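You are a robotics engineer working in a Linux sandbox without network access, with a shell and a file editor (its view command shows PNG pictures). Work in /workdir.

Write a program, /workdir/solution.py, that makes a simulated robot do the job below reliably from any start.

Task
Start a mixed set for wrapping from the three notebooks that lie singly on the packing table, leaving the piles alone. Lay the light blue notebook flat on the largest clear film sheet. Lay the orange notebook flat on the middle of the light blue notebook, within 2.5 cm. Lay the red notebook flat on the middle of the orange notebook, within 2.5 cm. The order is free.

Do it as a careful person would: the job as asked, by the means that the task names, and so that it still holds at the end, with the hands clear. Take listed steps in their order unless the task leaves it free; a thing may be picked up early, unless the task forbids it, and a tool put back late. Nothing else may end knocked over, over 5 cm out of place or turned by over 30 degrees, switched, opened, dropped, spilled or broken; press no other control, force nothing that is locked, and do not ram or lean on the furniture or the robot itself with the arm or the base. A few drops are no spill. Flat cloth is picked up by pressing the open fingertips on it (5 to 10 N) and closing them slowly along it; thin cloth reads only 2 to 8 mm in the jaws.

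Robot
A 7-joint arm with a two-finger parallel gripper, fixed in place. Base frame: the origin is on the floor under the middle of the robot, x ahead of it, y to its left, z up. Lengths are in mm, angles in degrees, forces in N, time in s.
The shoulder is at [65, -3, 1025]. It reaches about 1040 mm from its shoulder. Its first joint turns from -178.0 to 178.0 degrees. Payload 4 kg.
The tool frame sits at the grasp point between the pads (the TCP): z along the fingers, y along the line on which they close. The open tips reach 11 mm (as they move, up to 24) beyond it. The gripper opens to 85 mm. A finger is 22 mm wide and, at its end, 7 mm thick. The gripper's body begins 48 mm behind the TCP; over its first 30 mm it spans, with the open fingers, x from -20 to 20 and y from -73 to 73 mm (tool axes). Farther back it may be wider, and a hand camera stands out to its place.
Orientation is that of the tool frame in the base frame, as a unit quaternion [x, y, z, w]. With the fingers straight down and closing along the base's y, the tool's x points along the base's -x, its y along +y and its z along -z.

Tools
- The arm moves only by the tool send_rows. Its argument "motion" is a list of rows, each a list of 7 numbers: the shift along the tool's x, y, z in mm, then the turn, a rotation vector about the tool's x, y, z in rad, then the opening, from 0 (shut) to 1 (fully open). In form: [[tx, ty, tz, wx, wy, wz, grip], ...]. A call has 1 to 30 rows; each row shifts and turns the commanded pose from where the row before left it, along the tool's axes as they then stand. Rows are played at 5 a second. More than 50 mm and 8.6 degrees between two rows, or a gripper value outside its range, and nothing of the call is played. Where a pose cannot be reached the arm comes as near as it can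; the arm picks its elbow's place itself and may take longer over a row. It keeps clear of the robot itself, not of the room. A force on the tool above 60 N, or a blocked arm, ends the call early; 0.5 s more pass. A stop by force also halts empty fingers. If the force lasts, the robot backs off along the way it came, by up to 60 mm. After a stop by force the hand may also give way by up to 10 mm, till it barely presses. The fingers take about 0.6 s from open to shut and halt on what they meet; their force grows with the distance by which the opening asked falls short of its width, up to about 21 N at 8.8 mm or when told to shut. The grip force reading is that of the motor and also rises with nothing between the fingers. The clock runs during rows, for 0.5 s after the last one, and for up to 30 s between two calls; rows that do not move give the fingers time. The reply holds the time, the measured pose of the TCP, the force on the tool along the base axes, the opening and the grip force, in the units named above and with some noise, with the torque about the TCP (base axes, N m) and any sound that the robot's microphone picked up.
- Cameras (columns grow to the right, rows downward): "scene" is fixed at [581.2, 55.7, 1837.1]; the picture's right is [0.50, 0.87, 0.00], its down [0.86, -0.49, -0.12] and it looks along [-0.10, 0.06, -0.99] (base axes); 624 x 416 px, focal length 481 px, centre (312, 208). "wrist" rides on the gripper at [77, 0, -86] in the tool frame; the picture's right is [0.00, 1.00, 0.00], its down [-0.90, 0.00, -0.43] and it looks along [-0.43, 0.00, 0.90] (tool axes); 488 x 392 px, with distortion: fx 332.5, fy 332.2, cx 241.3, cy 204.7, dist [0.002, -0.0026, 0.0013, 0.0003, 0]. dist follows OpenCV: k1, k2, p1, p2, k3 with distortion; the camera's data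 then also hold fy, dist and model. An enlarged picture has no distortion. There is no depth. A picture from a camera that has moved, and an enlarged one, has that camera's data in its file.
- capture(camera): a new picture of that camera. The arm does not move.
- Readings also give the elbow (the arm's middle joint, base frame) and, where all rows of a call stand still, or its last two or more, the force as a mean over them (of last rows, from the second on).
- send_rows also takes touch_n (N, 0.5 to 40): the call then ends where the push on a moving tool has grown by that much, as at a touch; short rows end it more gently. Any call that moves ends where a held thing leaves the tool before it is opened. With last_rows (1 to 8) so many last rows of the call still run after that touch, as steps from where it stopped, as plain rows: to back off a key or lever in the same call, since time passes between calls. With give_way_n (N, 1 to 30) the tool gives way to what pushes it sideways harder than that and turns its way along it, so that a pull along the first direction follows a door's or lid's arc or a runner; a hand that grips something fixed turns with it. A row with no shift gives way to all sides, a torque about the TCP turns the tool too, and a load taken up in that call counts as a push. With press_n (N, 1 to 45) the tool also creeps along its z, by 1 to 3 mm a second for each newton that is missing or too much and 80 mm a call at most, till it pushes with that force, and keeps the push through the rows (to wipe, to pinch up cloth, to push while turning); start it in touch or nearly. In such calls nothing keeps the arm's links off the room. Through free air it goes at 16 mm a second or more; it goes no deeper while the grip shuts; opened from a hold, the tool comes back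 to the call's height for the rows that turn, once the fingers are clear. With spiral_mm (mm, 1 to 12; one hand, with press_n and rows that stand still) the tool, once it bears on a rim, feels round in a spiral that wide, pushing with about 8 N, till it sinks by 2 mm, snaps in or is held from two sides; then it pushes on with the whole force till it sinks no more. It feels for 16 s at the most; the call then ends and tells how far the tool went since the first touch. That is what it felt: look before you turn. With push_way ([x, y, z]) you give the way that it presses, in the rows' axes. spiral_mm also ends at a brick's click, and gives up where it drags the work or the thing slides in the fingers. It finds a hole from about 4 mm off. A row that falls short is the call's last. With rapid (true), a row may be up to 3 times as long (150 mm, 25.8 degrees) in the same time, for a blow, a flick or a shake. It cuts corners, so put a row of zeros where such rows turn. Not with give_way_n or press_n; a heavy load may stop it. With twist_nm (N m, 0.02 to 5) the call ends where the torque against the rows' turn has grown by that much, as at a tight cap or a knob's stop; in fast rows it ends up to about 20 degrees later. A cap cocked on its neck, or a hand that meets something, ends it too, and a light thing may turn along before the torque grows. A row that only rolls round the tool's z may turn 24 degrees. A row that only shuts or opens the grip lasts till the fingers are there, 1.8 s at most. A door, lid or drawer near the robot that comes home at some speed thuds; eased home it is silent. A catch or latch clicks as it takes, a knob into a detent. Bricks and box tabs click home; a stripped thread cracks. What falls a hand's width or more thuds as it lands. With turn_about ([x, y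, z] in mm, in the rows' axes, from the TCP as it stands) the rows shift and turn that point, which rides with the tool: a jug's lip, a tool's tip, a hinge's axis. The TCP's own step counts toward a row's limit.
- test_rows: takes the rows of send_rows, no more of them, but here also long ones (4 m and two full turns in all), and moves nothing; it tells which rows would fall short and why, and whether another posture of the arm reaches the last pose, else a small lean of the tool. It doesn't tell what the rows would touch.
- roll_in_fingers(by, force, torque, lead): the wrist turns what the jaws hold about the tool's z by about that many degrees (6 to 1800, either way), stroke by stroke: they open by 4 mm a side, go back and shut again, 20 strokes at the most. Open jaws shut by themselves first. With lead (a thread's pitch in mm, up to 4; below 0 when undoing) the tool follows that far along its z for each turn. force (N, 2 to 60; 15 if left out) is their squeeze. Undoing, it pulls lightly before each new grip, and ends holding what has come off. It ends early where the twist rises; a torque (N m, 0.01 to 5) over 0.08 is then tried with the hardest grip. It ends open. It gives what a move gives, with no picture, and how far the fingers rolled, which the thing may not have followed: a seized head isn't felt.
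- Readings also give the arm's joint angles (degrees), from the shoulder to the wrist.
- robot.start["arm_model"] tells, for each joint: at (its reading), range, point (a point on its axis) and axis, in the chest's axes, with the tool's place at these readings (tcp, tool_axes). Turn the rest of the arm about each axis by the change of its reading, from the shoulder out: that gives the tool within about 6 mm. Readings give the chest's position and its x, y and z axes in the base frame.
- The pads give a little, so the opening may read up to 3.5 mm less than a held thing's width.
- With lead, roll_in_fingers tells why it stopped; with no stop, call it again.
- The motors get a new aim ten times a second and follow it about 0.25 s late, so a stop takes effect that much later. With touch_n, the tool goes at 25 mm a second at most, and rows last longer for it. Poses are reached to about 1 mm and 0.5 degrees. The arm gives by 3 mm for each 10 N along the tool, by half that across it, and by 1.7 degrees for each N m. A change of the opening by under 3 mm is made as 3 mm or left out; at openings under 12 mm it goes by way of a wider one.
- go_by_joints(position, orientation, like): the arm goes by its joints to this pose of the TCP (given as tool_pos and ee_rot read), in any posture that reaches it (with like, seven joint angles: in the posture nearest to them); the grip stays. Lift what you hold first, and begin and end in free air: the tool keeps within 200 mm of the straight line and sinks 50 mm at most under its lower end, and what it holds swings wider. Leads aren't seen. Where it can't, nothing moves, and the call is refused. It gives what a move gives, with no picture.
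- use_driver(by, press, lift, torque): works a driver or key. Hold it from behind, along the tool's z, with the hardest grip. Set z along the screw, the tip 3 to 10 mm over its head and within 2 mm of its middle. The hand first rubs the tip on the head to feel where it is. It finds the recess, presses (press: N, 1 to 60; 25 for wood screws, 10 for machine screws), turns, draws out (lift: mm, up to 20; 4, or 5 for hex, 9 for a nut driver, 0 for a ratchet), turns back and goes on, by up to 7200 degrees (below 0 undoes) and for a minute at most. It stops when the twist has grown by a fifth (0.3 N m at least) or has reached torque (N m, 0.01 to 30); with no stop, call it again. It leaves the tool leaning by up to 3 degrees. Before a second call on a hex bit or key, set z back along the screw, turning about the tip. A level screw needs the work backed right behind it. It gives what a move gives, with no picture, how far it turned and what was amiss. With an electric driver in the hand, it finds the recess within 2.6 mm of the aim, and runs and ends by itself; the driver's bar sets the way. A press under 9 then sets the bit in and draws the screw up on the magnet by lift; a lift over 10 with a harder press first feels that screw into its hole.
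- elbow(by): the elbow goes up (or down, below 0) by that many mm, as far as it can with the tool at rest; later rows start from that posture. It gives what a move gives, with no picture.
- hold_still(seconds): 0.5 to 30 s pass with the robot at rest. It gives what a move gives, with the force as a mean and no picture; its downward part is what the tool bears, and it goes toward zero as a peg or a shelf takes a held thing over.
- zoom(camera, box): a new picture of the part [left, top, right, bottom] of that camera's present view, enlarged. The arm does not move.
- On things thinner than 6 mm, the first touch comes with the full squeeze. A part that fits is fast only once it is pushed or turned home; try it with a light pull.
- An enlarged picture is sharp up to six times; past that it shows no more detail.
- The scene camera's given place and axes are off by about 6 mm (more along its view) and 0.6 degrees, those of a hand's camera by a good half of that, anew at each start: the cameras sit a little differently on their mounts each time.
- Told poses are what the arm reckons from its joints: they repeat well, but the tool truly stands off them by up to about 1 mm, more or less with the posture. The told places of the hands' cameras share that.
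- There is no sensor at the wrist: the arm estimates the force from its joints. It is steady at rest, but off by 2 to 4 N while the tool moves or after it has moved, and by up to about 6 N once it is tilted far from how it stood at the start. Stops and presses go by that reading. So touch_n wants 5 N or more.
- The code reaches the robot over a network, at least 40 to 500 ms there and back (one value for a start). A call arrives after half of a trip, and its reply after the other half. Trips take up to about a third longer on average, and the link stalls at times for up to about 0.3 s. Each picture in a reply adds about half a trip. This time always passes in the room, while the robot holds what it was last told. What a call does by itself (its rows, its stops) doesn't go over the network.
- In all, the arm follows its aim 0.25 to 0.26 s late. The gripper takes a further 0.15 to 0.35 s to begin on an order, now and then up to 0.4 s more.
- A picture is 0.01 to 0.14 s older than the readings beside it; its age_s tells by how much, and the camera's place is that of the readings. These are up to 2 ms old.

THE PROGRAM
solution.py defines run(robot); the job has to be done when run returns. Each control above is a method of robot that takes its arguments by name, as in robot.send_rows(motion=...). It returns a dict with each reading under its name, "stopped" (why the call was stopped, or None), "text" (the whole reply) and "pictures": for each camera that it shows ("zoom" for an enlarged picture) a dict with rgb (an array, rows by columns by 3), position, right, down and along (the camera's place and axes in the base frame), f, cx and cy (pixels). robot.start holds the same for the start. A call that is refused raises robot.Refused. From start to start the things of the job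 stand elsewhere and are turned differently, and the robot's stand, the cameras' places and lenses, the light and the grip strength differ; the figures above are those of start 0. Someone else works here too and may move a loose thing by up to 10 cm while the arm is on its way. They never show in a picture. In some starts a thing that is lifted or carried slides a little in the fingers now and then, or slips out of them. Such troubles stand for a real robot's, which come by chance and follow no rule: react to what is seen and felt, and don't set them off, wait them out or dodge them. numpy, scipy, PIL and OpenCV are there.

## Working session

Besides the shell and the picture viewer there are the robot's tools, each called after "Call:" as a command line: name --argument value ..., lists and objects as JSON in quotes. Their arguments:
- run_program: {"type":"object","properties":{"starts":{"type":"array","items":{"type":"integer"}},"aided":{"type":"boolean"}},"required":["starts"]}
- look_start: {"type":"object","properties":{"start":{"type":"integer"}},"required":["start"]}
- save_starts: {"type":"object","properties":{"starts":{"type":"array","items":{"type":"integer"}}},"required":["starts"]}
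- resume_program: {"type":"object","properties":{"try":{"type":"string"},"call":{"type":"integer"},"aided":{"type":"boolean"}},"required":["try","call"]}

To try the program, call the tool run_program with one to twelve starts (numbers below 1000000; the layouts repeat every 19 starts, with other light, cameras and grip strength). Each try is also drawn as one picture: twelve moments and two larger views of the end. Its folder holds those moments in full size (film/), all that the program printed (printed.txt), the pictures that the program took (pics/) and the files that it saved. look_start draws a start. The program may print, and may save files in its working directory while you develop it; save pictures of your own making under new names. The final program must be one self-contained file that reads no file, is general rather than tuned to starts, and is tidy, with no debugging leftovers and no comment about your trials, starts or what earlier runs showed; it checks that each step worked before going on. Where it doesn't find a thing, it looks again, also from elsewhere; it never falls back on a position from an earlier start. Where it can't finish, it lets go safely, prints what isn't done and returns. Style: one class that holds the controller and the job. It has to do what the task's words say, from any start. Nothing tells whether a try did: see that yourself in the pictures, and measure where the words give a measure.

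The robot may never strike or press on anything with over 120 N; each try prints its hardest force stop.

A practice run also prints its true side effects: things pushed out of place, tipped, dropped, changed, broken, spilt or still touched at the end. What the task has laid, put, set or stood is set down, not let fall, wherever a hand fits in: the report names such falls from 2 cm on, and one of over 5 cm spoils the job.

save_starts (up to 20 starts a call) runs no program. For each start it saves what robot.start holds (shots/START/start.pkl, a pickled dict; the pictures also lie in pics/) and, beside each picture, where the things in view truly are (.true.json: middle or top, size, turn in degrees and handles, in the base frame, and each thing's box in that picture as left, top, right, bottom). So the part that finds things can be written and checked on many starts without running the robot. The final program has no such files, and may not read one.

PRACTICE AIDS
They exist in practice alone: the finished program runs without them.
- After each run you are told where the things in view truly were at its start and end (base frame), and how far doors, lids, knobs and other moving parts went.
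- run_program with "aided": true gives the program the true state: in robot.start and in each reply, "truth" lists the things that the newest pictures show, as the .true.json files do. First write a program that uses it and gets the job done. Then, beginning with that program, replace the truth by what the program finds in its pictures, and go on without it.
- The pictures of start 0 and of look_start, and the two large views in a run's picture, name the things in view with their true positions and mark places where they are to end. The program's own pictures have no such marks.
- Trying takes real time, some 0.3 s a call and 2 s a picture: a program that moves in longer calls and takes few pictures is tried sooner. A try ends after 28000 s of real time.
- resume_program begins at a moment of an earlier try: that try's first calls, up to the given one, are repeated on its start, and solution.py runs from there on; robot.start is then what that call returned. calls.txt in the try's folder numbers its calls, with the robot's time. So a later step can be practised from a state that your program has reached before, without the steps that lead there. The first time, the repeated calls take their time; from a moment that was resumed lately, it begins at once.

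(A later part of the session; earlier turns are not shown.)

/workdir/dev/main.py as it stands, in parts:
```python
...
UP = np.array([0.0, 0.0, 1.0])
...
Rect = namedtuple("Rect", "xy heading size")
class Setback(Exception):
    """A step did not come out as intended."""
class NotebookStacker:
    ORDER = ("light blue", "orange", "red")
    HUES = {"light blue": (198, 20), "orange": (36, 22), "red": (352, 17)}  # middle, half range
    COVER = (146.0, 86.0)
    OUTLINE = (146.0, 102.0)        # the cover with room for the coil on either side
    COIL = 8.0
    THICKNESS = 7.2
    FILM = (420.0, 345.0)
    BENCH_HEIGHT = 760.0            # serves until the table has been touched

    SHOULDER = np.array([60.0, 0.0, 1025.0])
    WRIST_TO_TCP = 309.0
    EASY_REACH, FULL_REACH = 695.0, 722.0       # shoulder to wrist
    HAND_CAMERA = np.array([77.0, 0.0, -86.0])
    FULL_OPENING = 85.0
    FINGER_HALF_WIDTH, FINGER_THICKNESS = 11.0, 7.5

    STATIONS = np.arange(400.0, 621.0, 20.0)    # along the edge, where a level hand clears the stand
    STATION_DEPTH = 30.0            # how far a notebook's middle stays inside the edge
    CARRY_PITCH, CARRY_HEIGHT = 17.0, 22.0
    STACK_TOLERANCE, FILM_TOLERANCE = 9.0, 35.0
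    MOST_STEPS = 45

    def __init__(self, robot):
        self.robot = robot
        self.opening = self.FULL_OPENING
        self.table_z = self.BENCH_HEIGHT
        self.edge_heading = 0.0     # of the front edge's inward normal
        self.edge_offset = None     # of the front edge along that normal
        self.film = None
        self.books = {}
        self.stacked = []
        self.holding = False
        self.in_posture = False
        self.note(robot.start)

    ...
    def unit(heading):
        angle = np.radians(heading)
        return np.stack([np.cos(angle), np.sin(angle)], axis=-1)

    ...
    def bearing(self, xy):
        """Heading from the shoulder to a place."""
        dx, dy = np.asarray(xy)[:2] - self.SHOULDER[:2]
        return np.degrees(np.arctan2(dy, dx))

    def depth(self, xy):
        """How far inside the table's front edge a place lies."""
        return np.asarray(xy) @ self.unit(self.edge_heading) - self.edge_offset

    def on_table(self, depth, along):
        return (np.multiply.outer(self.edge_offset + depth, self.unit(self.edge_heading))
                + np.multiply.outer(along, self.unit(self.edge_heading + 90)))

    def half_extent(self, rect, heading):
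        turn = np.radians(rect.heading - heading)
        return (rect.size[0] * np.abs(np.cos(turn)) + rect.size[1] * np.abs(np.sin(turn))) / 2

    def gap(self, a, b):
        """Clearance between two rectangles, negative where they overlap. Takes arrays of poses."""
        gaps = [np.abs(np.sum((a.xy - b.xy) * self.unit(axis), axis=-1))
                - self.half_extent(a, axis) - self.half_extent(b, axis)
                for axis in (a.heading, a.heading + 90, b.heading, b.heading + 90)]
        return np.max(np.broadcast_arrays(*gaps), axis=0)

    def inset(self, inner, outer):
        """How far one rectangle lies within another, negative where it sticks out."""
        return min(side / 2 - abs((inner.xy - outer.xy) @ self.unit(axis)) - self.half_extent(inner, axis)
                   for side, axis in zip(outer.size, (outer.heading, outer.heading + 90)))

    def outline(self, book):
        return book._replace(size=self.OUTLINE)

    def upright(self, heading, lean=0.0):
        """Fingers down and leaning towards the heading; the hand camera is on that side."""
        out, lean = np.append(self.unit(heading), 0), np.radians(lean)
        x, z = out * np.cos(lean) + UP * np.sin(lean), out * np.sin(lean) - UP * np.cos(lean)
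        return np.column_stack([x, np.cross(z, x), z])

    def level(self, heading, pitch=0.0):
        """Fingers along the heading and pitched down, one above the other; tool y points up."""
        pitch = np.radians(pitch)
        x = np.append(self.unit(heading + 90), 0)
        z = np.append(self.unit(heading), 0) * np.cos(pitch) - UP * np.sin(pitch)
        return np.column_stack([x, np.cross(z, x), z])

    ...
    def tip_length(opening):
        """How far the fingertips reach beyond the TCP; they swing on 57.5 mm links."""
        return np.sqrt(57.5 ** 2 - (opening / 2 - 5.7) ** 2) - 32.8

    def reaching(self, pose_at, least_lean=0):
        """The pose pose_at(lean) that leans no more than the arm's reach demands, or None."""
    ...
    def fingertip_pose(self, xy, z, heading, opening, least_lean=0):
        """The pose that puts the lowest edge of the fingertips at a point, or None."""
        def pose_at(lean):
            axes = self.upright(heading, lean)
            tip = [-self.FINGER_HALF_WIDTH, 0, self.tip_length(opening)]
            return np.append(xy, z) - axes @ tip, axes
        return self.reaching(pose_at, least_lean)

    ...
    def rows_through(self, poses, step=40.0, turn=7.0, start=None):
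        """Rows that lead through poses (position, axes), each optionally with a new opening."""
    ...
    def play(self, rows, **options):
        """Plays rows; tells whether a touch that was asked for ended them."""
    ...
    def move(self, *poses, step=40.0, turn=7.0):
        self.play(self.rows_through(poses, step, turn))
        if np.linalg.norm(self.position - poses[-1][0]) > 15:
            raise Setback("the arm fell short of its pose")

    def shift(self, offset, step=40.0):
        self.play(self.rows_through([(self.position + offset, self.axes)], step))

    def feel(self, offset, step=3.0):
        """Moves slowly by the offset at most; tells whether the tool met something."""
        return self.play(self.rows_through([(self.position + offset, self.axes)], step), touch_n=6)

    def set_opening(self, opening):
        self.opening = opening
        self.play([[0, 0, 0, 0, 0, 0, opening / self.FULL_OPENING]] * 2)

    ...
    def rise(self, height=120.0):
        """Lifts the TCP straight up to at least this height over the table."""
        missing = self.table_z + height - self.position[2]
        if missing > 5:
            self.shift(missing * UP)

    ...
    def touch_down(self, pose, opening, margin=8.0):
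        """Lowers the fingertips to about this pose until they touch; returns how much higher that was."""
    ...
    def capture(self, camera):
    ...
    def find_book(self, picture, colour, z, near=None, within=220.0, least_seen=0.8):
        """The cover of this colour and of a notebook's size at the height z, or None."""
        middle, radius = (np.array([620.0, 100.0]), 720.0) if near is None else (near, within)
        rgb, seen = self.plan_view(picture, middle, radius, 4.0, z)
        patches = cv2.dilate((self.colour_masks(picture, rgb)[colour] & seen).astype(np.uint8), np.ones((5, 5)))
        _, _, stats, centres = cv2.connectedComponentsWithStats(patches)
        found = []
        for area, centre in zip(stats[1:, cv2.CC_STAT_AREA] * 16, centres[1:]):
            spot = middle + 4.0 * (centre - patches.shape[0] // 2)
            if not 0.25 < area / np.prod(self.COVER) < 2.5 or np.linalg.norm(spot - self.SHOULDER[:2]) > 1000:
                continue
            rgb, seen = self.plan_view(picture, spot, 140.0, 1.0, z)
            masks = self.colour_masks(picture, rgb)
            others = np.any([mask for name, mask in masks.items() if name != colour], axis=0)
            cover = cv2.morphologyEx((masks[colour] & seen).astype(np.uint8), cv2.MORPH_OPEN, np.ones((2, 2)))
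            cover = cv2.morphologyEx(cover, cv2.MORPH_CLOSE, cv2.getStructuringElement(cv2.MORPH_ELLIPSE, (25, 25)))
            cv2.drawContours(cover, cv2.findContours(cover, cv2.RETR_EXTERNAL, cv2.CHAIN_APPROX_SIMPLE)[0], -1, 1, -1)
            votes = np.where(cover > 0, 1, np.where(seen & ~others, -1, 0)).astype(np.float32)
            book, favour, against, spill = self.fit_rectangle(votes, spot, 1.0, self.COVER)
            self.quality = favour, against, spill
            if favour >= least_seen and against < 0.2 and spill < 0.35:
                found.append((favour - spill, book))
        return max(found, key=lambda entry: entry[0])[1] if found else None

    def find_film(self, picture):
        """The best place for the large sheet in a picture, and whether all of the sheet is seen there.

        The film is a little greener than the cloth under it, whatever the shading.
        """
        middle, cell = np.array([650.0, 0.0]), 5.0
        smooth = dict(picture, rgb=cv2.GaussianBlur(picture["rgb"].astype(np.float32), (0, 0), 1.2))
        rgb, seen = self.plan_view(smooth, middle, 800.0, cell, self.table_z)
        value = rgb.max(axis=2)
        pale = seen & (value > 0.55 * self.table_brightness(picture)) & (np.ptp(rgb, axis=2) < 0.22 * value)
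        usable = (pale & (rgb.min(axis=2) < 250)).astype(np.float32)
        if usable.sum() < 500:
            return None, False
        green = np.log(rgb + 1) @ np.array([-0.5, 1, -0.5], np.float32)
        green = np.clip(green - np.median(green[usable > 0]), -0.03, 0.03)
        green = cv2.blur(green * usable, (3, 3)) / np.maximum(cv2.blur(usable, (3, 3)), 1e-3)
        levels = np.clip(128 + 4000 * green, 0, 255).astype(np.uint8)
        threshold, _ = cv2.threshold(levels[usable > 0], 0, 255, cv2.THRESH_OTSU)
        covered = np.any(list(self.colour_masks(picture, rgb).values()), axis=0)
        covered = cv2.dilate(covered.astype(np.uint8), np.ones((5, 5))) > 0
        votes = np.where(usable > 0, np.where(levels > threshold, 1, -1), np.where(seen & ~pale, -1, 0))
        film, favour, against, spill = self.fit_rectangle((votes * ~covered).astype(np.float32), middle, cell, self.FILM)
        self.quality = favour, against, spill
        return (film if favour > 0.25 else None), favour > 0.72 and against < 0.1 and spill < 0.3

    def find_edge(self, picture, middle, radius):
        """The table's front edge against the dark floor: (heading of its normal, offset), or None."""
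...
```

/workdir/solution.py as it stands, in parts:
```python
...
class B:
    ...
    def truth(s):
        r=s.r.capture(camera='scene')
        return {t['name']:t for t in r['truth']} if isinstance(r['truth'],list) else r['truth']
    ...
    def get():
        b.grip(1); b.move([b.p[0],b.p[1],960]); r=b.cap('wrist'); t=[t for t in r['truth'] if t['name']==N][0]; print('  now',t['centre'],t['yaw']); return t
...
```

View /workdir/dev/o.png

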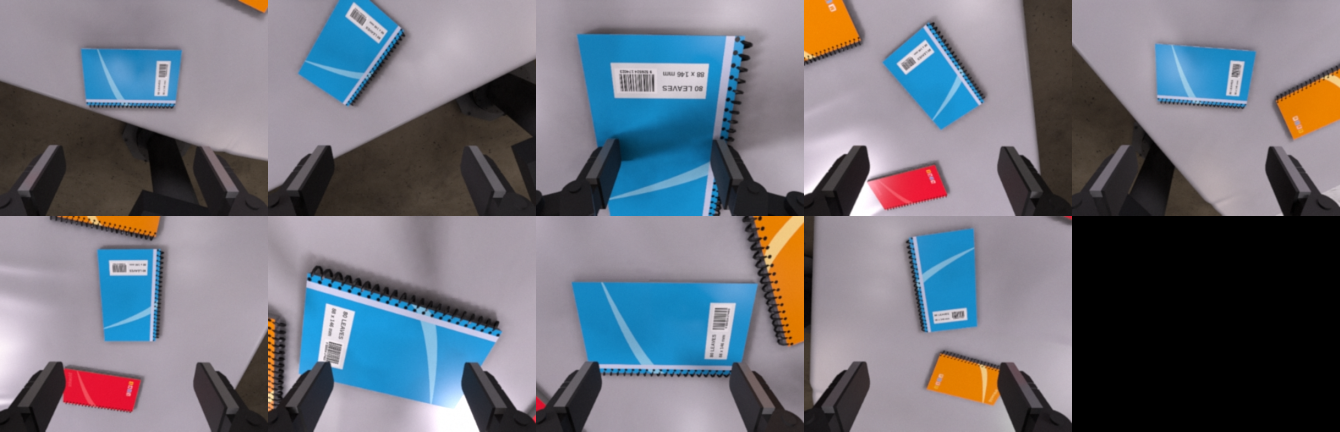

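```bash
cd /workdir; python3 - <<'E'
s=open('dev/main.py').read()
s=s.replace("COVER = (146.0, 86.0)","COVER = (146.0, 89.0)").replace("OUTLINE = (146.0, 102.0)","OUTLINE = (146.0, 99.0)").replace("    COIL = 8.0\n","")
s=s.replace("STATION_DEPTH = 30.0 ","STATION_DEPTH = 27.0 ")
s=s.replace("    CARRY_PITCH, CARRY_HEIGHT = 17.0, 22.0\n","    CARRY_PITCH, LANDING_PITCH, PARTING_PITCH = 17.0, 21.0, 30.0\n")
s=s.replace("if not 0.25 < area / np.prod(self.COVER) < 2.5 or","if not least_seen < area / np.prod(self.COVER) < 2.5 or")
s=s.replace("favour > 0.72 and against < 0.1 and spill < 0.3","favour > 0.78 and against < 0.08 and spill < 0.3")
s=s.replace("        self.books = {}\n","        self.books = {}\n        self.touched_heights = []\n")
s+='''
    # ------------------------------------------------------------------ looking

    def look_at(self, xy, distance=300.0):
        """A picture of a place from above, with the open fingers out of the way."""
        heading = self.bearing(xy)

        def pose_at(lean):
            axes = self.upright(heading, lean)
            sight = axes @ [-0.24, 0, 0.97]
            return np.append(xy, self.table_z) - distance * sight - axes @ self.HAND_CAMERA, axes

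        pose = self.reaching(pose_at, least_lean=10)
        if pose is None:
            raise Setback("a place to be looked at is out of reach")
        self.travel(pose, self.FULL_OPENING)
        return self.capture("wrist")

    def sweep(self):
        """Wide pictures that between them cover the table within reach."""
        for heading, radius in ((20, 600), (50, 650), (-20, 620), (35, 820), (0, 820), (-30, 800)):
            yield self.look_at(self.SHOULDER[:2] + radius * self.unit(heading), 520.0)

    def locate_edge(self):
        for spot in ([470.0, 480.0], [560.0, 400.0], [400.0, 560.0]):
            edge = self.find_edge(self.look_at(np.array(spot), 400.0), np.array(spot), 300.0)
            if edge is not None:
                self.edge_heading, self.edge_offset = edge
                return
        raise Setback("the table's front edge was not found")

    def locate_film(self):
        def guesses():
            if self.film is not None:
                yield self.film
            yield self.find_film(self.capture("scene"))[0]
            for picture in self.sweep():
                yield self.find_film(picture)[0]

        for film in guesses():
            for _ in range(2):
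                if film is not None and np.linalg.norm(film.xy - self.SHOULDER[:2]) < 880:
                    film, whole = self.find_film(self.look_at(film.xy, 590.0))
                    if whole:
                        self.film = film
                        return
        raise Setback("the large film sheet was not found")

    def top_z(self, colour, xy):
        """The height of a notebook's cover, were it lying at this place."""
        below = self.ORDER[:self.ORDER.index(colour)]
        layers = sum(np.linalg.norm(self.books[name].xy - xy) < 60 for name in below if name in self.stacked)
        return self.table_z + (layers + 1) * self.THICKNESS

    def locate(self, colour):
        """Measures a notebook from close above; returns it and the picture."""
        def guesses():
            z = self.table_z + self.THICKNESS
            if colour in self.books:
                yield self.books[colour]
            yield self.find_book(self.capture("scene"), colour, z, least_seen=0.5)
            for picture in self.sweep():
                yield self.find_book(picture, colour, z, least_seen=0.5)

        for book in guesses():
            for _ in range(3):
                if book is None:
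                    break
                aim, picture = book.xy, self.look_at(book.xy)
                book = self.find_book(picture, colour, self.top_z(colour, aim), aim, 300.0, least_seen=0.3)
                if book is not None and np.linalg.norm(book.xy - aim) < 45:
                    self.books[colour] = book
                    return book, picture
        raise Setback(f"the {colour} notebook was not found")

    def same_place(self, a, b, distance, turn):
        return np.linalg.norm(a.xy - b.xy) < distance and abs(self.wrap(a.heading - b.heading, 180)) < turn

    def singles(self, besides):
        return [name for name in self.ORDER if name != besides and name not in self.stacked]

    def refresh_singles(self, besides):
        """Looks again at any other single notebook that the overhead camera shows in a new place."""
        picture = self.capture("scene")
        for colour in self.singles(besides):
            book = self.find_book(picture, colour, self.table_z + self.THICKNESS)
            if colour not in self.books or (book and not self.same_place(book, self.books[colour], 32, 10)):
                if book:
                    self.books[colour] = book
                self.locate(colour)

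    def refresh_covered(self, colour, upper, picture):
        """Checks, by what shows of it, where a stacked notebook lies under or beside another."""
        known = self.books[colour]
        book = self.find_book(picture, colour, self.top_z(colour, known.xy), known.xy, least_seen=0.1)
        if book is not None and not self.same_place(book, known, 12, 15):
            self.books[colour] = book
        elif book is None and 22 < np.linalg.norm(upper.xy - known.xy) < 60:
            self.books[colour] = upper
        return self.books[colour]

    # ------------------------------------------------------------------ planning slides

    def sample_paths(self, keys, count):
        """Poses along paths of two legs each; keys is [path, start | corner | end, x | y | heading]."""
        share = np.linspace(0, 1, count)[1:, None]
        return np.concatenate([keys[:, leg, None] + share * (keys[:, leg + 1] - keys[:, leg])[:, None]
                               for leg in (0, 1)], axis=1)

    def path_costs(self, book, keys, obstacles):
        """Length of each path, more where it passes close to things; infinite where it is blocked."""
        legs = np.diff(keys, axis=1)
        lengths, turns = np.linalg.norm(legs[..., :2], axis=-1), np.abs(legs[..., 2])
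        costs = lengths.sum(axis=1) + (turns ** 2 / (lengths + 1)).sum(axis=1) * 5
        costs[(turns > 0.4 * lengths + 1).any(axis=1)] = np.inf     # the fingertips would slip round
        for obstacle in obstacles:
            free = np.flatnonzero(np.isfinite(costs))
            poses = self.sample_paths(keys[free], 20)
            gaps = self.gap(Rect(poses[..., :2], poses[..., 2], self.OUTLINE), obstacle)
            needed = min(12.0, self.gap(self.outline(book), obstacle) - 0.5)
            costs[free] += np.where(gaps.min(axis=1) < needed, np.inf, 8 * np.maximum(30 - gaps, 0).mean(axis=1))
        return costs

    def open_spots(self):
        """Places on the working part of the table where a notebook may lie or pass."""
        spots = self.on_table(*np.meshgrid(np.arange(90.0, 361, 30), np.arange(60.0, 691, 30))).reshape(-1, 2)
        return spots[np.linalg.norm(spots - self.SHOULDER[:2], axis=1) < 830]

    def plan_to_edge(self, book, obstacles):
        """Key poses that slide a notebook to overhang the front edge end on, or None."""
        turn = self.wrap(self.edge_heading - book.heading, 180)
        stations = self.on_table(np.full_like(self.STATIONS, self.STATION_DEPTH), self.STATIONS)
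        keys = np.array([[[*book.xy, book.heading], [*corner, book.heading + share * turn],
                          [*station, book.heading + turn]]
                         for station in stations for corner in [(book.xy + station) / 2, *self.open_spots()]
                         for share in ((0, 0.25, 0.5, 0.75, 1) if abs(turn) > 10 else (0.5,))])
        costs = self.path_costs(book, keys, obstacles) + 0.6 * np.abs(keys[:, 2, 1] - 470)
        return keys[costs.argmin()] if np.isfinite(costs.min()) else None

    def plan_out_of_way(self, book, obstacles, lane):
        """Key poses that slide a notebook clear of the poses in lane, or None."""
        spots = self.open_spots()
        parked = Rect(spots[:, None], book.heading, self.OUTLINE)
        spots = spots[self.gap(parked, Rect(lane[:, :2], lane[:, 2], self.OUTLINE)).min(axis=1) > 35]
        if not len(spots):
            return None
        keys = np.array([[[*xy, book.heading] for xy in (book.xy, (book.xy + spot) / 2, spot)] for spot in spots])
        costs = self.path_costs(book, keys, obstacles)
        return keys[costs.argmin()] if np.isfinite(costs.min()) else None

    def obstacles(self, colour, ignoring=()):
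        return [self.film] + [self.outline(book) for name, book in self.books.items()
                              if name != colour and name not in ignoring]

    def push_poses(self, book, heading, distance, z):
        """Opening and tool poses, 12 mm behind a notebook's edge and at the end of a push; or None."""
        lengthwise = abs(self.wrap(heading - book.heading, 180)) < 45
        opening, half = (50.0, self.COVER[0] / 2) if lengthwise else (70.0, self.COVER[1] / 2 + 2)
        outward = abs(self.wrap(heading - self.bearing(book.xy)))
        for facing, front in ((heading, 2 * self.FINGER_HALF_WIDTH), (heading + 180, 0.0))[::1 if outward < 90 else -1]:
            poses = [self.fingertip_pose(book.xy + (travel - half - front) * self.unit(heading), z, facing, opening)
                     for travel in (-14.0, distance)]
            if None in poses or abs(self.wrap(facing - self.bearing(book.xy))) > 140:
                continue
            if front == 0 or all(axes[2, 0] < 0.15 for _, axes in poses):
                return opening, poses
        return None

    def plan_off_film(self, colour):
        """The first of at most two straight pushes that leave a notebook on the bare table, or None."""
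        book = self.books[colour]
        others = {name: self.outline(other) for name, other in self.books.items() if name != colour}

        def cost_of(start, heading, distance):
            if self.push_poses(start, heading, distance, self.table_z) is None:
                return np.inf
            way = np.linspace(0, distance, 12)[:, None] * self.unit(heading)
            behind = self.half_extent(self.outline(start), heading) + 23
            fingers = Rect(start.xy - behind * self.unit(heading), heading, (24.0, 86.0))
            cost = distance + 60
            for name, other in others.items():
                gaps = self.gap(Rect(start.xy + way, start.heading, self.OUTLINE), other)
                if gaps.min() < min(6.0, gaps[0] - 0.5):
                    cost += np.inf if name in self.stacked else 300 - 10 * gaps.min()
                if self.gap(fingers, other) < 0:
                    cost += 400
            return cost if 75 < self.depth(start.xy + way[-1]) < 430 else np.inf

        def last_push(start, heading):
            distances = np.arange(20.0, 480.0, 10.0)
            ends = Rect(start.xy + distances[:, None] * self.unit(heading), start.heading, self.OUTLINE)
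            free = (ends.xy - self.film.xy) @ self.unit(self.edge_heading + 90) > 150
            free &= self.gap(ends, self.film) > 14
            for other in others.values():
                free &= (self.gap(ends, other) > 6) | (self.gap(self.outline(book), other) > -8)
            distance = distances[free.argmax()]
            return (cost_of(start, heading, distance) if free.any() else np.inf), heading, distance

        headings = book.heading + np.arange(0, 360, 90)
        plans = [last_push(book, heading) for heading in headings]
        for heading in headings:
            for distance in np.arange(30.0, 211.0, 30.0):
                first = cost_of(book, heading, distance)
                if first < min(plans)[0]:
                    moved = book._replace(xy=book.xy + distance * self.unit(heading))
                    plans.append((first + min(last_push(moved, heading + side)[0] for side in (90, -90)),
                                  heading, distance))
        cost, heading, distance = min(plans)
        return (heading, distance) if np.isfinite(cost) else None

    # ------------------------------------------------------------------ handling

    def push(self, colour, heading, distance, layers_below=0):
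        """Pushes a notebook by its edge with both fingertips, which puts no load on what is under it."""
        floor = self.table_z + layers_below * self.THICKNESS
        plan = self.push_poses(self.books[colour], heading, distance, floor)
        if plan is None:
            raise Setback(f"the {colour} notebook cannot be pushed from that side")
        opening, (start, end) = plan
        if layers_below:
            self.travel((start[0] + 55 * UP, start[1]), opening)
            self.move((start[0] + 14 * UP, start[1]), step=16.0)
            if self.feel((start[0][2] + 2.5 - self.position[2]) * UP):
                raise Setback("something is in the way of the fingers")
            clearance = 2.5
        else:
            clearance = self.touch_down(start, opening, margin=16.0) + 2.5
            self.shift(7 * UP)
        self.move((start[0] + clearance * UP, start[1]), step=8.0)
        self.move((end[0] + clearance * UP, end[1]), step=5.0 if layers_below else 12.0)
        self.books[colour] = self.books[colour]._replace(xy=self.books[colour].xy + distance * self.unit(heading))
        self.shift(np.append(-6 * self.unit(heading), 0))

    def drag_poses(self, path, z):
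        """Opening and tool poses that keep both fingertips on a notebook along a path, or None."""
        choices = []
        for across in np.arange(-180, 180, 15):     # the tool's heading against the notebook's long side
            facings = path[:, 2] + across
            twist = np.abs(self.wrap(facings - [self.bearing(xy) for xy in path]))
            if twist.max() > 110:
                continue
            sine, cosine = np.abs(self.unit(across))[::-1]
            room = (self.COVER[1] / 2 - 8 - self.FINGER_HALF_WIDTH * sine) / max(cosine, 0.01)
            opening = min(2 * (room - self.FINGER_THICKNESS), 80.0)
            poses = [self.fingertip_pose(key[:2] - self.FINGER_HALF_WIDTH * self.unit(facing), z, facing, opening)
                     for key, facing in zip(path, facings)]
            if None not in poses:
                lean = np.degrees(np.arcsin(max(axes[2, 0] for _, axes in poses)))
                grip_on_turn = opening * np.ptp(path[:, 2]) / 60
                choices.append((lean + 0.3 * twist.mean() - grip_on_turn, opening, poses))
        return min(choices, key=lambda choice: choice[0])[1:] if choices else None

    def drag(self, colour, keys):
        """Presses two fingertips on a notebook's cover and slides it through the key poses."""
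        path = [keys[0]]
        for start, end in zip(keys, keys[1:]):
            path += list(np.linspace(start, end, 2 + int(np.linalg.norm(end[:2] - start[:2]) / 18))[1:])
        top = self.table_z + self.THICKNESS
        plan = self.drag_poses(np.array(path), top)
        if plan is None:
            raise Setback(f"the {colour} notebook is out of reach")
        opening, poses = plan
        higher = self.touch_down(poses[0], opening, margin=7.0 if self.touched_heights else 18.0)

        book = self.find_book(self.capture("wrist"), colour, top + higher, keys[0, :2], least_seen=0.35)
        if book is None or not self.same_place(book, self.books[colour], 13, 8):
            raise Setback(f"the {colour} notebook is no longer under the fingers")
        if not self.touched_heights or abs(higher) < 4:
            self.touched_heights.append(self.table_z + higher)
            self.table_z = float(np.median(self.touched_heights))

        def press(rows):
            self.play(rows, press_n=10, push_way=(self.axes.T @ -UP).tolist())

        press([[0, 0, 0, 0, 0, 0, opening / self.FULL_OPENING]] * 3)
        rows = self.rows_through(poses[1:], start=poses[0])
        for part in np.array_split(rows, int(np.ceil(len(rows) / 12))):
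            press(part.tolist())
        self.books[colour] = Rect(keys[-1, :2], keys[-1, 2], self.COVER)
        self.shift(25 * UP, step=9.0)

    def overhangs(self, book):
        """Whether a notebook lies end on over the front edge, where the hand can take it."""
        along = book.xy @ self.unit(self.edge_heading + 90)
        return (12 < self.depth(book.xy) < self.STATION_DEPTH + 11
                and abs(self.wrap(book.heading - self.edge_heading, 180)) < 10
                and self.STATIONS[0] - 20 < along < self.STATIONS[-1] + 20)

    def bring_to_edge(self, colour):
        """Slides a notebook to the front edge, or first another one out of its way."""
        book = self.books[colour]
        keys = self.plan_to_edge(book, self.obstacles(colour))
        if keys is not None:
            return self.drag(colour, keys)
        singles = self.singles(colour)
        for ignoring in [[name] for name in singles] + [singles]:
            keys = self.plan_to_edge(book, self.obstacles(colour, ignoring))
            if keys is None:
                continue
            lane = self.sample_paths(keys[None], 20)[0]
            for name in ignoring:
                in_way = self.gap(Rect(lane[:, :2], lane[:, 2], self.OUTLINE), self.outline(self.books[name])).min() < 15
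                if in_way and self.plan_out_of_way(self.books[name], self.obstacles(name), lane) is not None:
                    aside = self.plan_out_of_way(self.locate(name)[0], self.obstacles(name), lane)
                    if aside is not None:
                        self.drag(name, aside)
                        self.locate(name)
                    return
        raise Setback(f"there is no free way to the table's edge for the {colour} notebook")

    def take(self, book):
        """Grips the overhang by its faces; returns the heading and how deep the pads hold it."""
        skew = self.wrap(book.heading - self.edge_heading, 180)
        heading, opening = self.edge_heading + skew, 35.0
        along = np.append(self.unit(heading), 0)
        reach_in = (self.COVER[0] / 2 - self.depth(book.xy) / np.cos(np.radians(skew))
                    - self.FINGER_HALF_WIDTH * abs(np.tan(np.radians(skew))) - 8)
        reach_in = min(reach_in, 36.0)
        end = np.append(book.xy, self.table_z + self.THICKNESS / 2 + 0.5) - self.COVER[0] / 2 * along
        before = end - (self.tip_length(opening) + 14) * along
        axes = self.level(heading)
        self.move((before + 110 * UP, axes, opening), step=45.0, turn=8.0)
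        self.move((before, axes), step=30.0)
        if self.feel(end + (reach_in - self.tip_length(self.THICKNESS)) * along - self.position, step=5.0):
            self.shift(-5 * along)
        reach_in = (self.position - end) @ along + self.tip_length(self.THICKNESS)
        if reach_in > 20:
            self.set_opening(0.0)
            self.holding = 3.5 < self.reply["width"] < 12
        if not self.holding:
            self.set_opening(opening)
            self.move((before, axes), step=15.0)
            raise Setback("the grip missed the notebook")
        return heading, reach_in

    def held_pose(self, xy, heading, pitch, height, reach_in):
        """The tool's pose with the held notebook's far edge this high over where it would lie at xy."""
        axes = self.level(heading, pitch)
        far_edge = np.append(xy + self.COVER[0] / 2 * self.unit(heading), self.table_z + height)
        length = self.COVER[0] - reach_in + self.tip_length(self.THICKNESS)
        return far_edge - length * axes[:, 2] + self.THICKNESS / 2 * axes[:, 1], axes

    def laying_heading(self, base):
        """In line with what the notebook is laid on, as far as the arm has room for that."""
        middle = self.edge_heading - 70
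        return middle + np.clip(self.wrap(base.heading - middle, 180), -25, 25)

    def carry_and_lay(self, colour):
        book, layers = self.books[colour], len(self.stacked)
        base = self.books[self.stacked[-1]] if layers else self.film
        heading, reach_in = self.take(book)
        height = 16 + max(layers, 1) * self.THICKNESS
        inward = book.xy + 120 * self.unit(self.edge_heading - 25)
        laying = self.laying_heading(base)
        try:
            self.move((self.position + 8 * UP, self.axes),
                      self.held_pose(book.xy + 15 * self.unit(heading), heading, self.CARRY_PITCH, height, reach_in),
                      step=20.0, turn=5.0)
            self.move(self.held_pose(inward, heading - 20, self.CARRY_PITCH, height, reach_in),
                      self.held_pose(base.xy - 90 * self.unit(laying), laying, self.LANDING_PITCH, height, reach_in))
            if layers:
                seen = self.find_book(self.capture("wrist"), self.stacked[-1], self.table_z + layers * self.THICKNESS,
                                      base.xy, least_seen=0.4)
                if seen is not None and not self.same_place(seen, base, 20, 20):
                    base = self.books[self.stacked[-1]] = seen
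                    laying = self.laying_heading(base)
            self.move(self.held_pose(base.xy, laying, self.LANDING_PITCH, height, reach_in), step=30.0)
            self.lay(base.xy, laying, layers * self.THICKNESS + 0.3, reach_in)
        finally:
            ahead = self.axes[:2, 2] * (self.COVER[0] / 2 - reach_in + self.tip_length(self.THICKNESS))
            self.books[colour] = book._replace(xy=self.position[:2] + ahead)
        self.books[colour] = Rect(base.xy, laying, self.COVER)

    def lay(self, xy, heading, height, reach_in):
        """Sets the far edge down, lowers the near edge on the lower finger, and draws that out."""
        self.move(self.held_pose(xy, heading, self.LANDING_PITCH, height, reach_in), step=7.0)
        self.holding = False
        length, along = self.COVER[0], np.append(self.unit(heading), 0)
        far_edge = np.append(xy, self.table_z + height) + length / 2 * along
        cosine, sine = self.unit(self.PARTING_PITCH)
        first = (self.LANDING_PITCH, reach_in, length * np.sin(np.radians(self.LANDING_PITCH)))
        last = (self.PARTING_PITCH, 20.0, 2.5 + self.FINGER_THICKNESS * cosine + 20.0 * sine)
        poses = []
        for share, (pitch, on_pad, lift) in zip(np.linspace(0, 1, 9)[1:], np.linspace(first, last, 9)[1:]):
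            axes, opening = self.level(heading, pitch), np.interp(share, (0, 0.67), (self.THICKNESS, 36.0))
            near_edge = far_edge - np.sqrt(length ** 2 - lift ** 2) * along + lift * UP
            poses.append((near_edge - (self.tip_length(opening) - on_pad) * axes[:, 2] + opening / 2 * axes[:, 1],
                          axes, opening))
        self.move(*poses)
        self.shift(-42 * along, step=4.0)

    # ------------------------------------------------------------------ the job

    def centre_on(self, colour, base, layers):
        """Pushes a notebook that lies on or against the stack one step towards its middle."""
        book = self.books[colour]
        headings = book.heading + np.arange(0, 360, 90)
        errors = self.unit(headings) @ (base.xy - book.xy)
        lies_flat = self.inset(Rect(book.xy, 0.0, (0.0, 0.0)), base) > 0
        for index in np.argsort(-errors)[:2]:
            if errors[index] > 3 and self.push_poses(book, headings[index], errors[index], self.table_z):
                if lies_flat:
                    return self.push(colour, headings[index], errors[index], layers)
                return self.push(colour, headings[index], max(errors[index] - 20, errors[index] / 2))
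        raise Setback(f"the {colour} notebook cannot be pushed to the middle")

    def advance(self):
        """Looks at the next notebook of the stack and does the one step that it needs."""
        layers = len(self.stacked)
        colour = self.ORDER[layers]
        if colour not in self.books or self.gap(self.books[colour], self.film) > 0:
            if colour not in self.books or not self.overhangs(self.books[colour]):
                self.refresh_singles(colour)
        book, picture = self.locate(colour)

        if layers and np.linalg.norm(book.xy - self.books[self.stacked[-1]].xy) < 220:
            base = self.refresh_covered(self.stacked[-1], book, picture)
            if np.linalg.norm(book.xy - base.xy) < self.STACK_TOLERANCE:
                return self.stacked.append(colour)
            if self.gap(book, base) < -10:
                return self.centre_on(colour, base, layers)
        if not layers and self.inset(book, self.film) > 0:
            self.locate_film()
            if np.linalg.norm(book.xy - self.film.xy) < self.FILM_TOLERANCE:
                return self.stacked.append(colour)
            if self.inset(book, self.film) > 0:
                return self.drag(colour, np.array([[*book.xy, book.heading], [*self.film.xy, book.heading]]))

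        rests_on_another = any(self.gap(book, self.books[name]) < -10 for name in self.singles(colour))
        if rests_on_another or self.gap(self.outline(book), self.film) < -8:
            push = self.plan_off_film(colour)
            if push is None:
                raise Setback(f"there is no way to push the {colour} notebook free")
            self.push(colour, *push)
        elif self.overhangs(book):
            self.carry_and_lay(colour)
        else:
            self.bring_to_edge(colour)

    def withdraw(self):
        """Lets go of what is held, low over the table, and lifts the hand clear."""
        if self.holding:
            heading = np.degrees(np.arctan2(self.axes[1, 2], self.axes[0, 2]))
            xy = self.position[:2] + 60 * self.unit(heading)
            under = sum(np.linalg.norm(self.books[name].xy - xy) < 150 for name in self.stacked)
            if self.depth(xy) < 130:
                xy = xy + (130 - self.depth(xy)) * self.unit(self.edge_heading)
                self.move(self.held_pose(xy, heading, self.LANDING_PITCH, 25.0, 34.0), step=20.0)
            self.lay(xy, heading, under * self.THICKNESS + 0.3, 34.0)
        if abs(self.axes[2, 1]) > 0.5 and self.position[2] < self.table_z + 25:
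            self.set_opening(35.0)
            self.shift(-45 * self.axes[:, 2], step=15.0)
        self.rise()

    def run(self):
        for _ in range(self.MOST_STEPS):
            try:
                if self.edge_offset is None:
                    self.locate_edge()
                if self.film is None:
                    self.locate_film()
                self.advance()
            except (Setback, self.robot.Refused) as setback:
                print("setback:", setback)
                self.withdraw()
            if len(self.stacked) == len(self.ORDER):
                print("The three notebooks are stacked on the film.")
                return
        self.withdraw()
        print("Not laid in place:", ", ".join(self.ORDER[len(self.stacked):]))


def run(robot):
    NotebookStacker(robot).run()
'''
open('dev/main.py','w').write(s)
E
cat > dev/aid.py <<'E'


import time as _t
def run(robot):
    S=NotebookStacker; log=open('log.txt','w'); s=S(robot); truth={}
    np.set_printoptions(precision=0,suppress=True,linewidth=200)
    def P(*a): print(f"[{s.reply['time']:.0f}]",*a,file=log,flush=True)
    def T(n):
        t=truth.get(n+' notebook'); return t and (t['centre'],t['yaw'],t['tilt'])
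    class W:
        def __getattr__(_,n):
            f=getattr(robot,n)
            if n in('Refused','start'): return f
            def g(**k):
                r=f(**k)
                for t in r.get('truth') or []: truth[t['name']]=t
                if r['stopped'] and 'as much' not in r['stopped']: P('  STOP',n,r['stopped'],r['tool_pos'],r['width'],r['wrist_force'])
                if 'short' in r['text'] or 'sound' in r['text']: P('  TEXT',r['text'].split('chest axes')[-1][40:],r['joint angles'])
                return r
            return g
    s.robot=W()
    def wrap(name,fmt):
        f=getattr(s,name)
        def g(*a,**k):
            try: r=f(*a,**k)
            except Exception as e: P(name,'FAILED',repr(e)); raise
            P(name,fmt(a,r)); return r
        setattr(s,name,g)
    wrap('locate',lambda a,r:(a[0],r[0].xy,round(float(r[0].heading)),T(a[0])))
    wrap('locate_edge',lambda a,r:(float(s.edge_heading),round(s.edge_offset)))
    wrap('locate_film',lambda a,r:(s.film.xy,float(s.film.heading),(truth.get('wrapping film') or {}).get('centre')))
    wrap('drag',lambda a,r:(a[0],a[1].round().astype(int).tolist(),round(s.opening),round(s.table_z,1)))
    wrap('push',lambda a,r:(a[0],[round(float(v)) for v in a[1:]]))
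    wrap('take',lambda a,r:(np.array(r),s.reply['width'],s.reply['joint angles']))
    wrap('lay',lambda a,r:(a[0],round(a[1]),s.reply['joint angles']))
    wrap('refresh_covered',lambda a,r:(a[0],r.xy,T(a[0])))
    lay=s.lay
    def lay2(xy,h,z,d):
        if 'truth' in robot.start:
            s.capture('wrist'); c=S.ORDER[len(s.stacked)]; t=truth[c+' notebook']
            P('  in hand',s.axes.T@(np.array(t['centre'])-s.position),'expected z',round(73-d+24.7),'yaw',round(s.wrap(t['yaw']+90-h,180)),s.reply['width'])
        return lay(xy,h,z,d)
    s.lay=lay2
    s.run()
E
cat > dev/mk.sh <<'E'
cd /workdir; if [ "$1" = aid ]; then cat dev/main.py dev/aid.py > solution.py; else cp dev/main.py solution.py; fi
E
sh dev/mk.sh aid; python3 -c "import solution"
```

```text
(no output)
```

Call:
run_program --starts '[0]' --aided true

```text
start 0: the program ran to its end; ended at 244 s after 117 calls; force stops 0; side effects: none; picture: runs/011_start0/film.png
truly, at the start (base frame, mm): light blue notebook middle [562.0, 105.0, 763.0], turned 171.0 degrees; wrapping film middle [625.0, -208.0, 760.0], its own corners [[422.0, -28.0, 760.0], [487.0, -442.0, 760.0], [828.0, -388.0, 760.0], [763.0, 26.0, 760.0]], 100% lying open; orange notebook middle [662.0, 342.0, 764.0], turned -90.0 degrees; red notebook middle [645.0, 590.0, 764.0], turned -90.0 degrees
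truly, at the end (base frame, mm): light blue notebook middle [628.0, -213.0, 764.0], turned 10.0 degrees; wrapping film middle [625.0, -205.0, 760.0], its own corners [[421.0, -25.0, 760.0], [488.0, -440.0, 760.0], [829.0, -385.0, 760.0], [762.0, 29.0, 760.0]], 100% lying open; orange notebook middle [633.0, -200.0, 771.0], turned -172.0 degrees; red notebook middle [629.0, -197.0, 778.0], turned -133.0 degrees; cover of the light blue notebook middle [632.0, -212.0, 767.0], turned to -0.0 degrees (shut 0.0, open 170.0); tape dispenser middle [724.0, -521.0, 828.0], turned -82.0 degrees
truly, parts that move: cover of the light blue notebook turns from 0 (shut) to 170 (open) degrees: -0 at the start, -0 to -0 on the way, -0 at the end; tape roll turns from 0 (shut) to 360 (open) degrees: -0 at the start, -0 to -0 on the way, -0 at the end
setback: stopped in row 2: the held thing left the tool; the commanded pose is now the measured one
setback: stopped in row 3: the held thing left the tool; the commanded pose is now the measured one
setback: stopped in row 3: the held thing left the tool; the commanded pose is now the measured one
The three notebooks are stacked on the film.
```

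```bash
cd /workdir; cat runs/011_start0/log.txt
```

```text
[8] locate_edge (0.5, 390)
[14] locate_film (array([ 630., -205.]), 98.5, [625.0, -208.0, 760.0])
[20] locate ('orange', array([666., 342.]), 0, ([662.0, 342.0, 764.0], -90.0, 0))
[23] locate ('red', array([648., 590.]), 0, ([645.0, 590.0, 764.0], -90.0, 0))
[28] locate ('light blue', array([563., 108.]), 80, ([562.0, 105.0, 763.0], 171.0, 0))
[44]   STOP send_rows stopped in row 2: the held thing left the tool; the commanded pose is now the measured one [414.3, 402.3, 787.2] 80.3 [0.8, -0.1, -1.0]
[46] drag FAILED Setback('stopped in row 2: the held thing left the tool; the commanded pose is now the measured one')
[52] locate ('light blue', array([414., 410.]), 2, ([412.0, 403.0, 763.0], 92.0, 0))
[66] take (array([ 2., 36.]), 7.0, [102.7, 83.6, 13.3, 100.9, 81.3, 76.2, -92.2])
[73]   in hand [-7. -1. 60.] expected z 62 yaw 0 7.0
[82] lay (array([ 630., -205.]), -82, [29.2, 63.7, 19.6, 86.0, 51.1, 57.8, -48.4])
[86] locate ('light blue', array([ 630., -197.]), 99, ([623.0, -199.0, 764.0], 9.0, 0))
[90] locate_film (array([ 630., -205.]), 98.5, [625.0, -205.0, 760.0])
[95] locate ('orange', array([665., 342.]), 0, ([662.0, 342.0, 764.0], -90.0, 0))
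[110]   STOP send_rows stopped in row 3: the held thing left the tool; the commanded pose is now the measured one [413.7, 465.3, 794.0] 66.3 [0.6, 0.5, -0.4]
[111] drag FAILED Setback('stopped in row 3: the held thing left the tool; the commanded pose is now the measured one')
[116] locate ('orange', array([419., 465.]), 0, ([416.0, 464.0, 764.0], -90.0, 0))
[127] take (array([ 0., 33.]), 7.0, [101.2, 84.0, 13.8, 88.9, 78.9, 78.0, -80.7])
[136]   in hand [-1. -0. 62.] expected z 64 yaw 0 7.0
[145] lay (array([ 630., -197.]), -81, [29.5, 63.2, 18.7, 85.3, 50.9, 59.8, -47.5])
[149] locate ('orange', array([ 628., -183.]), 98, ([628.0, -184.0, 771.0], -172.0, 0))
[149] refresh_covered ('light blue', array([ 630., -197.]), ([623.0, -198.0, 764.0], 10.0, 0))
[161] push ('orange', [278, 14, 1])
[166] locate ('orange', array([ 631., -195.]), 98, ([630.0, -197.0, 771.0], -172.0, 0))
[166] refresh_covered ('light blue', array([ 630., -197.]), ([625.0, -210.0, 764.0], 10.0, 0))
[172] locate ('red', array([648., 590.]), 0, ([645.0, 590.0, 764.0], -90.0, 0))
[186]   STOP send_rows stopped in row 3: the held thing left the tool; the commanded pose is now the measured one [414.7, 484.0, 792.9] 66.3 [0.3, 1.7, 0.3]
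[188] drag FAILED Setback('stopped in row 3: the held thing left the tool; the commanded pose is now the measured one')
[191] locate ('red', array([415., 485.]), 0, ([413.0, 484.0, 764.0], -89.0, 0))
[202] take (array([ 0., 36.]), 7.0, [100.9, 84.3, 14.0, 84.9, 78.2, 78.3, -76.8])
[213]   in hand [-0. -0. 60.] expected z 62 yaw 0 7.0
[222] lay (array([ 598., -167.]), -44, [38.4, 56.3, 25.6, 137.1, 129.0, 47.1, -114.5])
[227] locate ('red', array([ 595., -164.]), 136, ([593.0, -164.0, 778.0], -133.0, 0))
[227] refresh_covered ('orange', array([ 630., -196.]), ([629.0, -197.0, 771.0], -172.0, 0))
[240] push ('red', [316, 47, 2])
[243] locate ('red', array([ 632., -197.]), 136, ([629.0, -197.0, 778.0], -133.0, 0))
[243] refresh_covered ('orange', array([ 630., -196.]), ([633.0, -200.0, 771.0], -172.0, 0))
```

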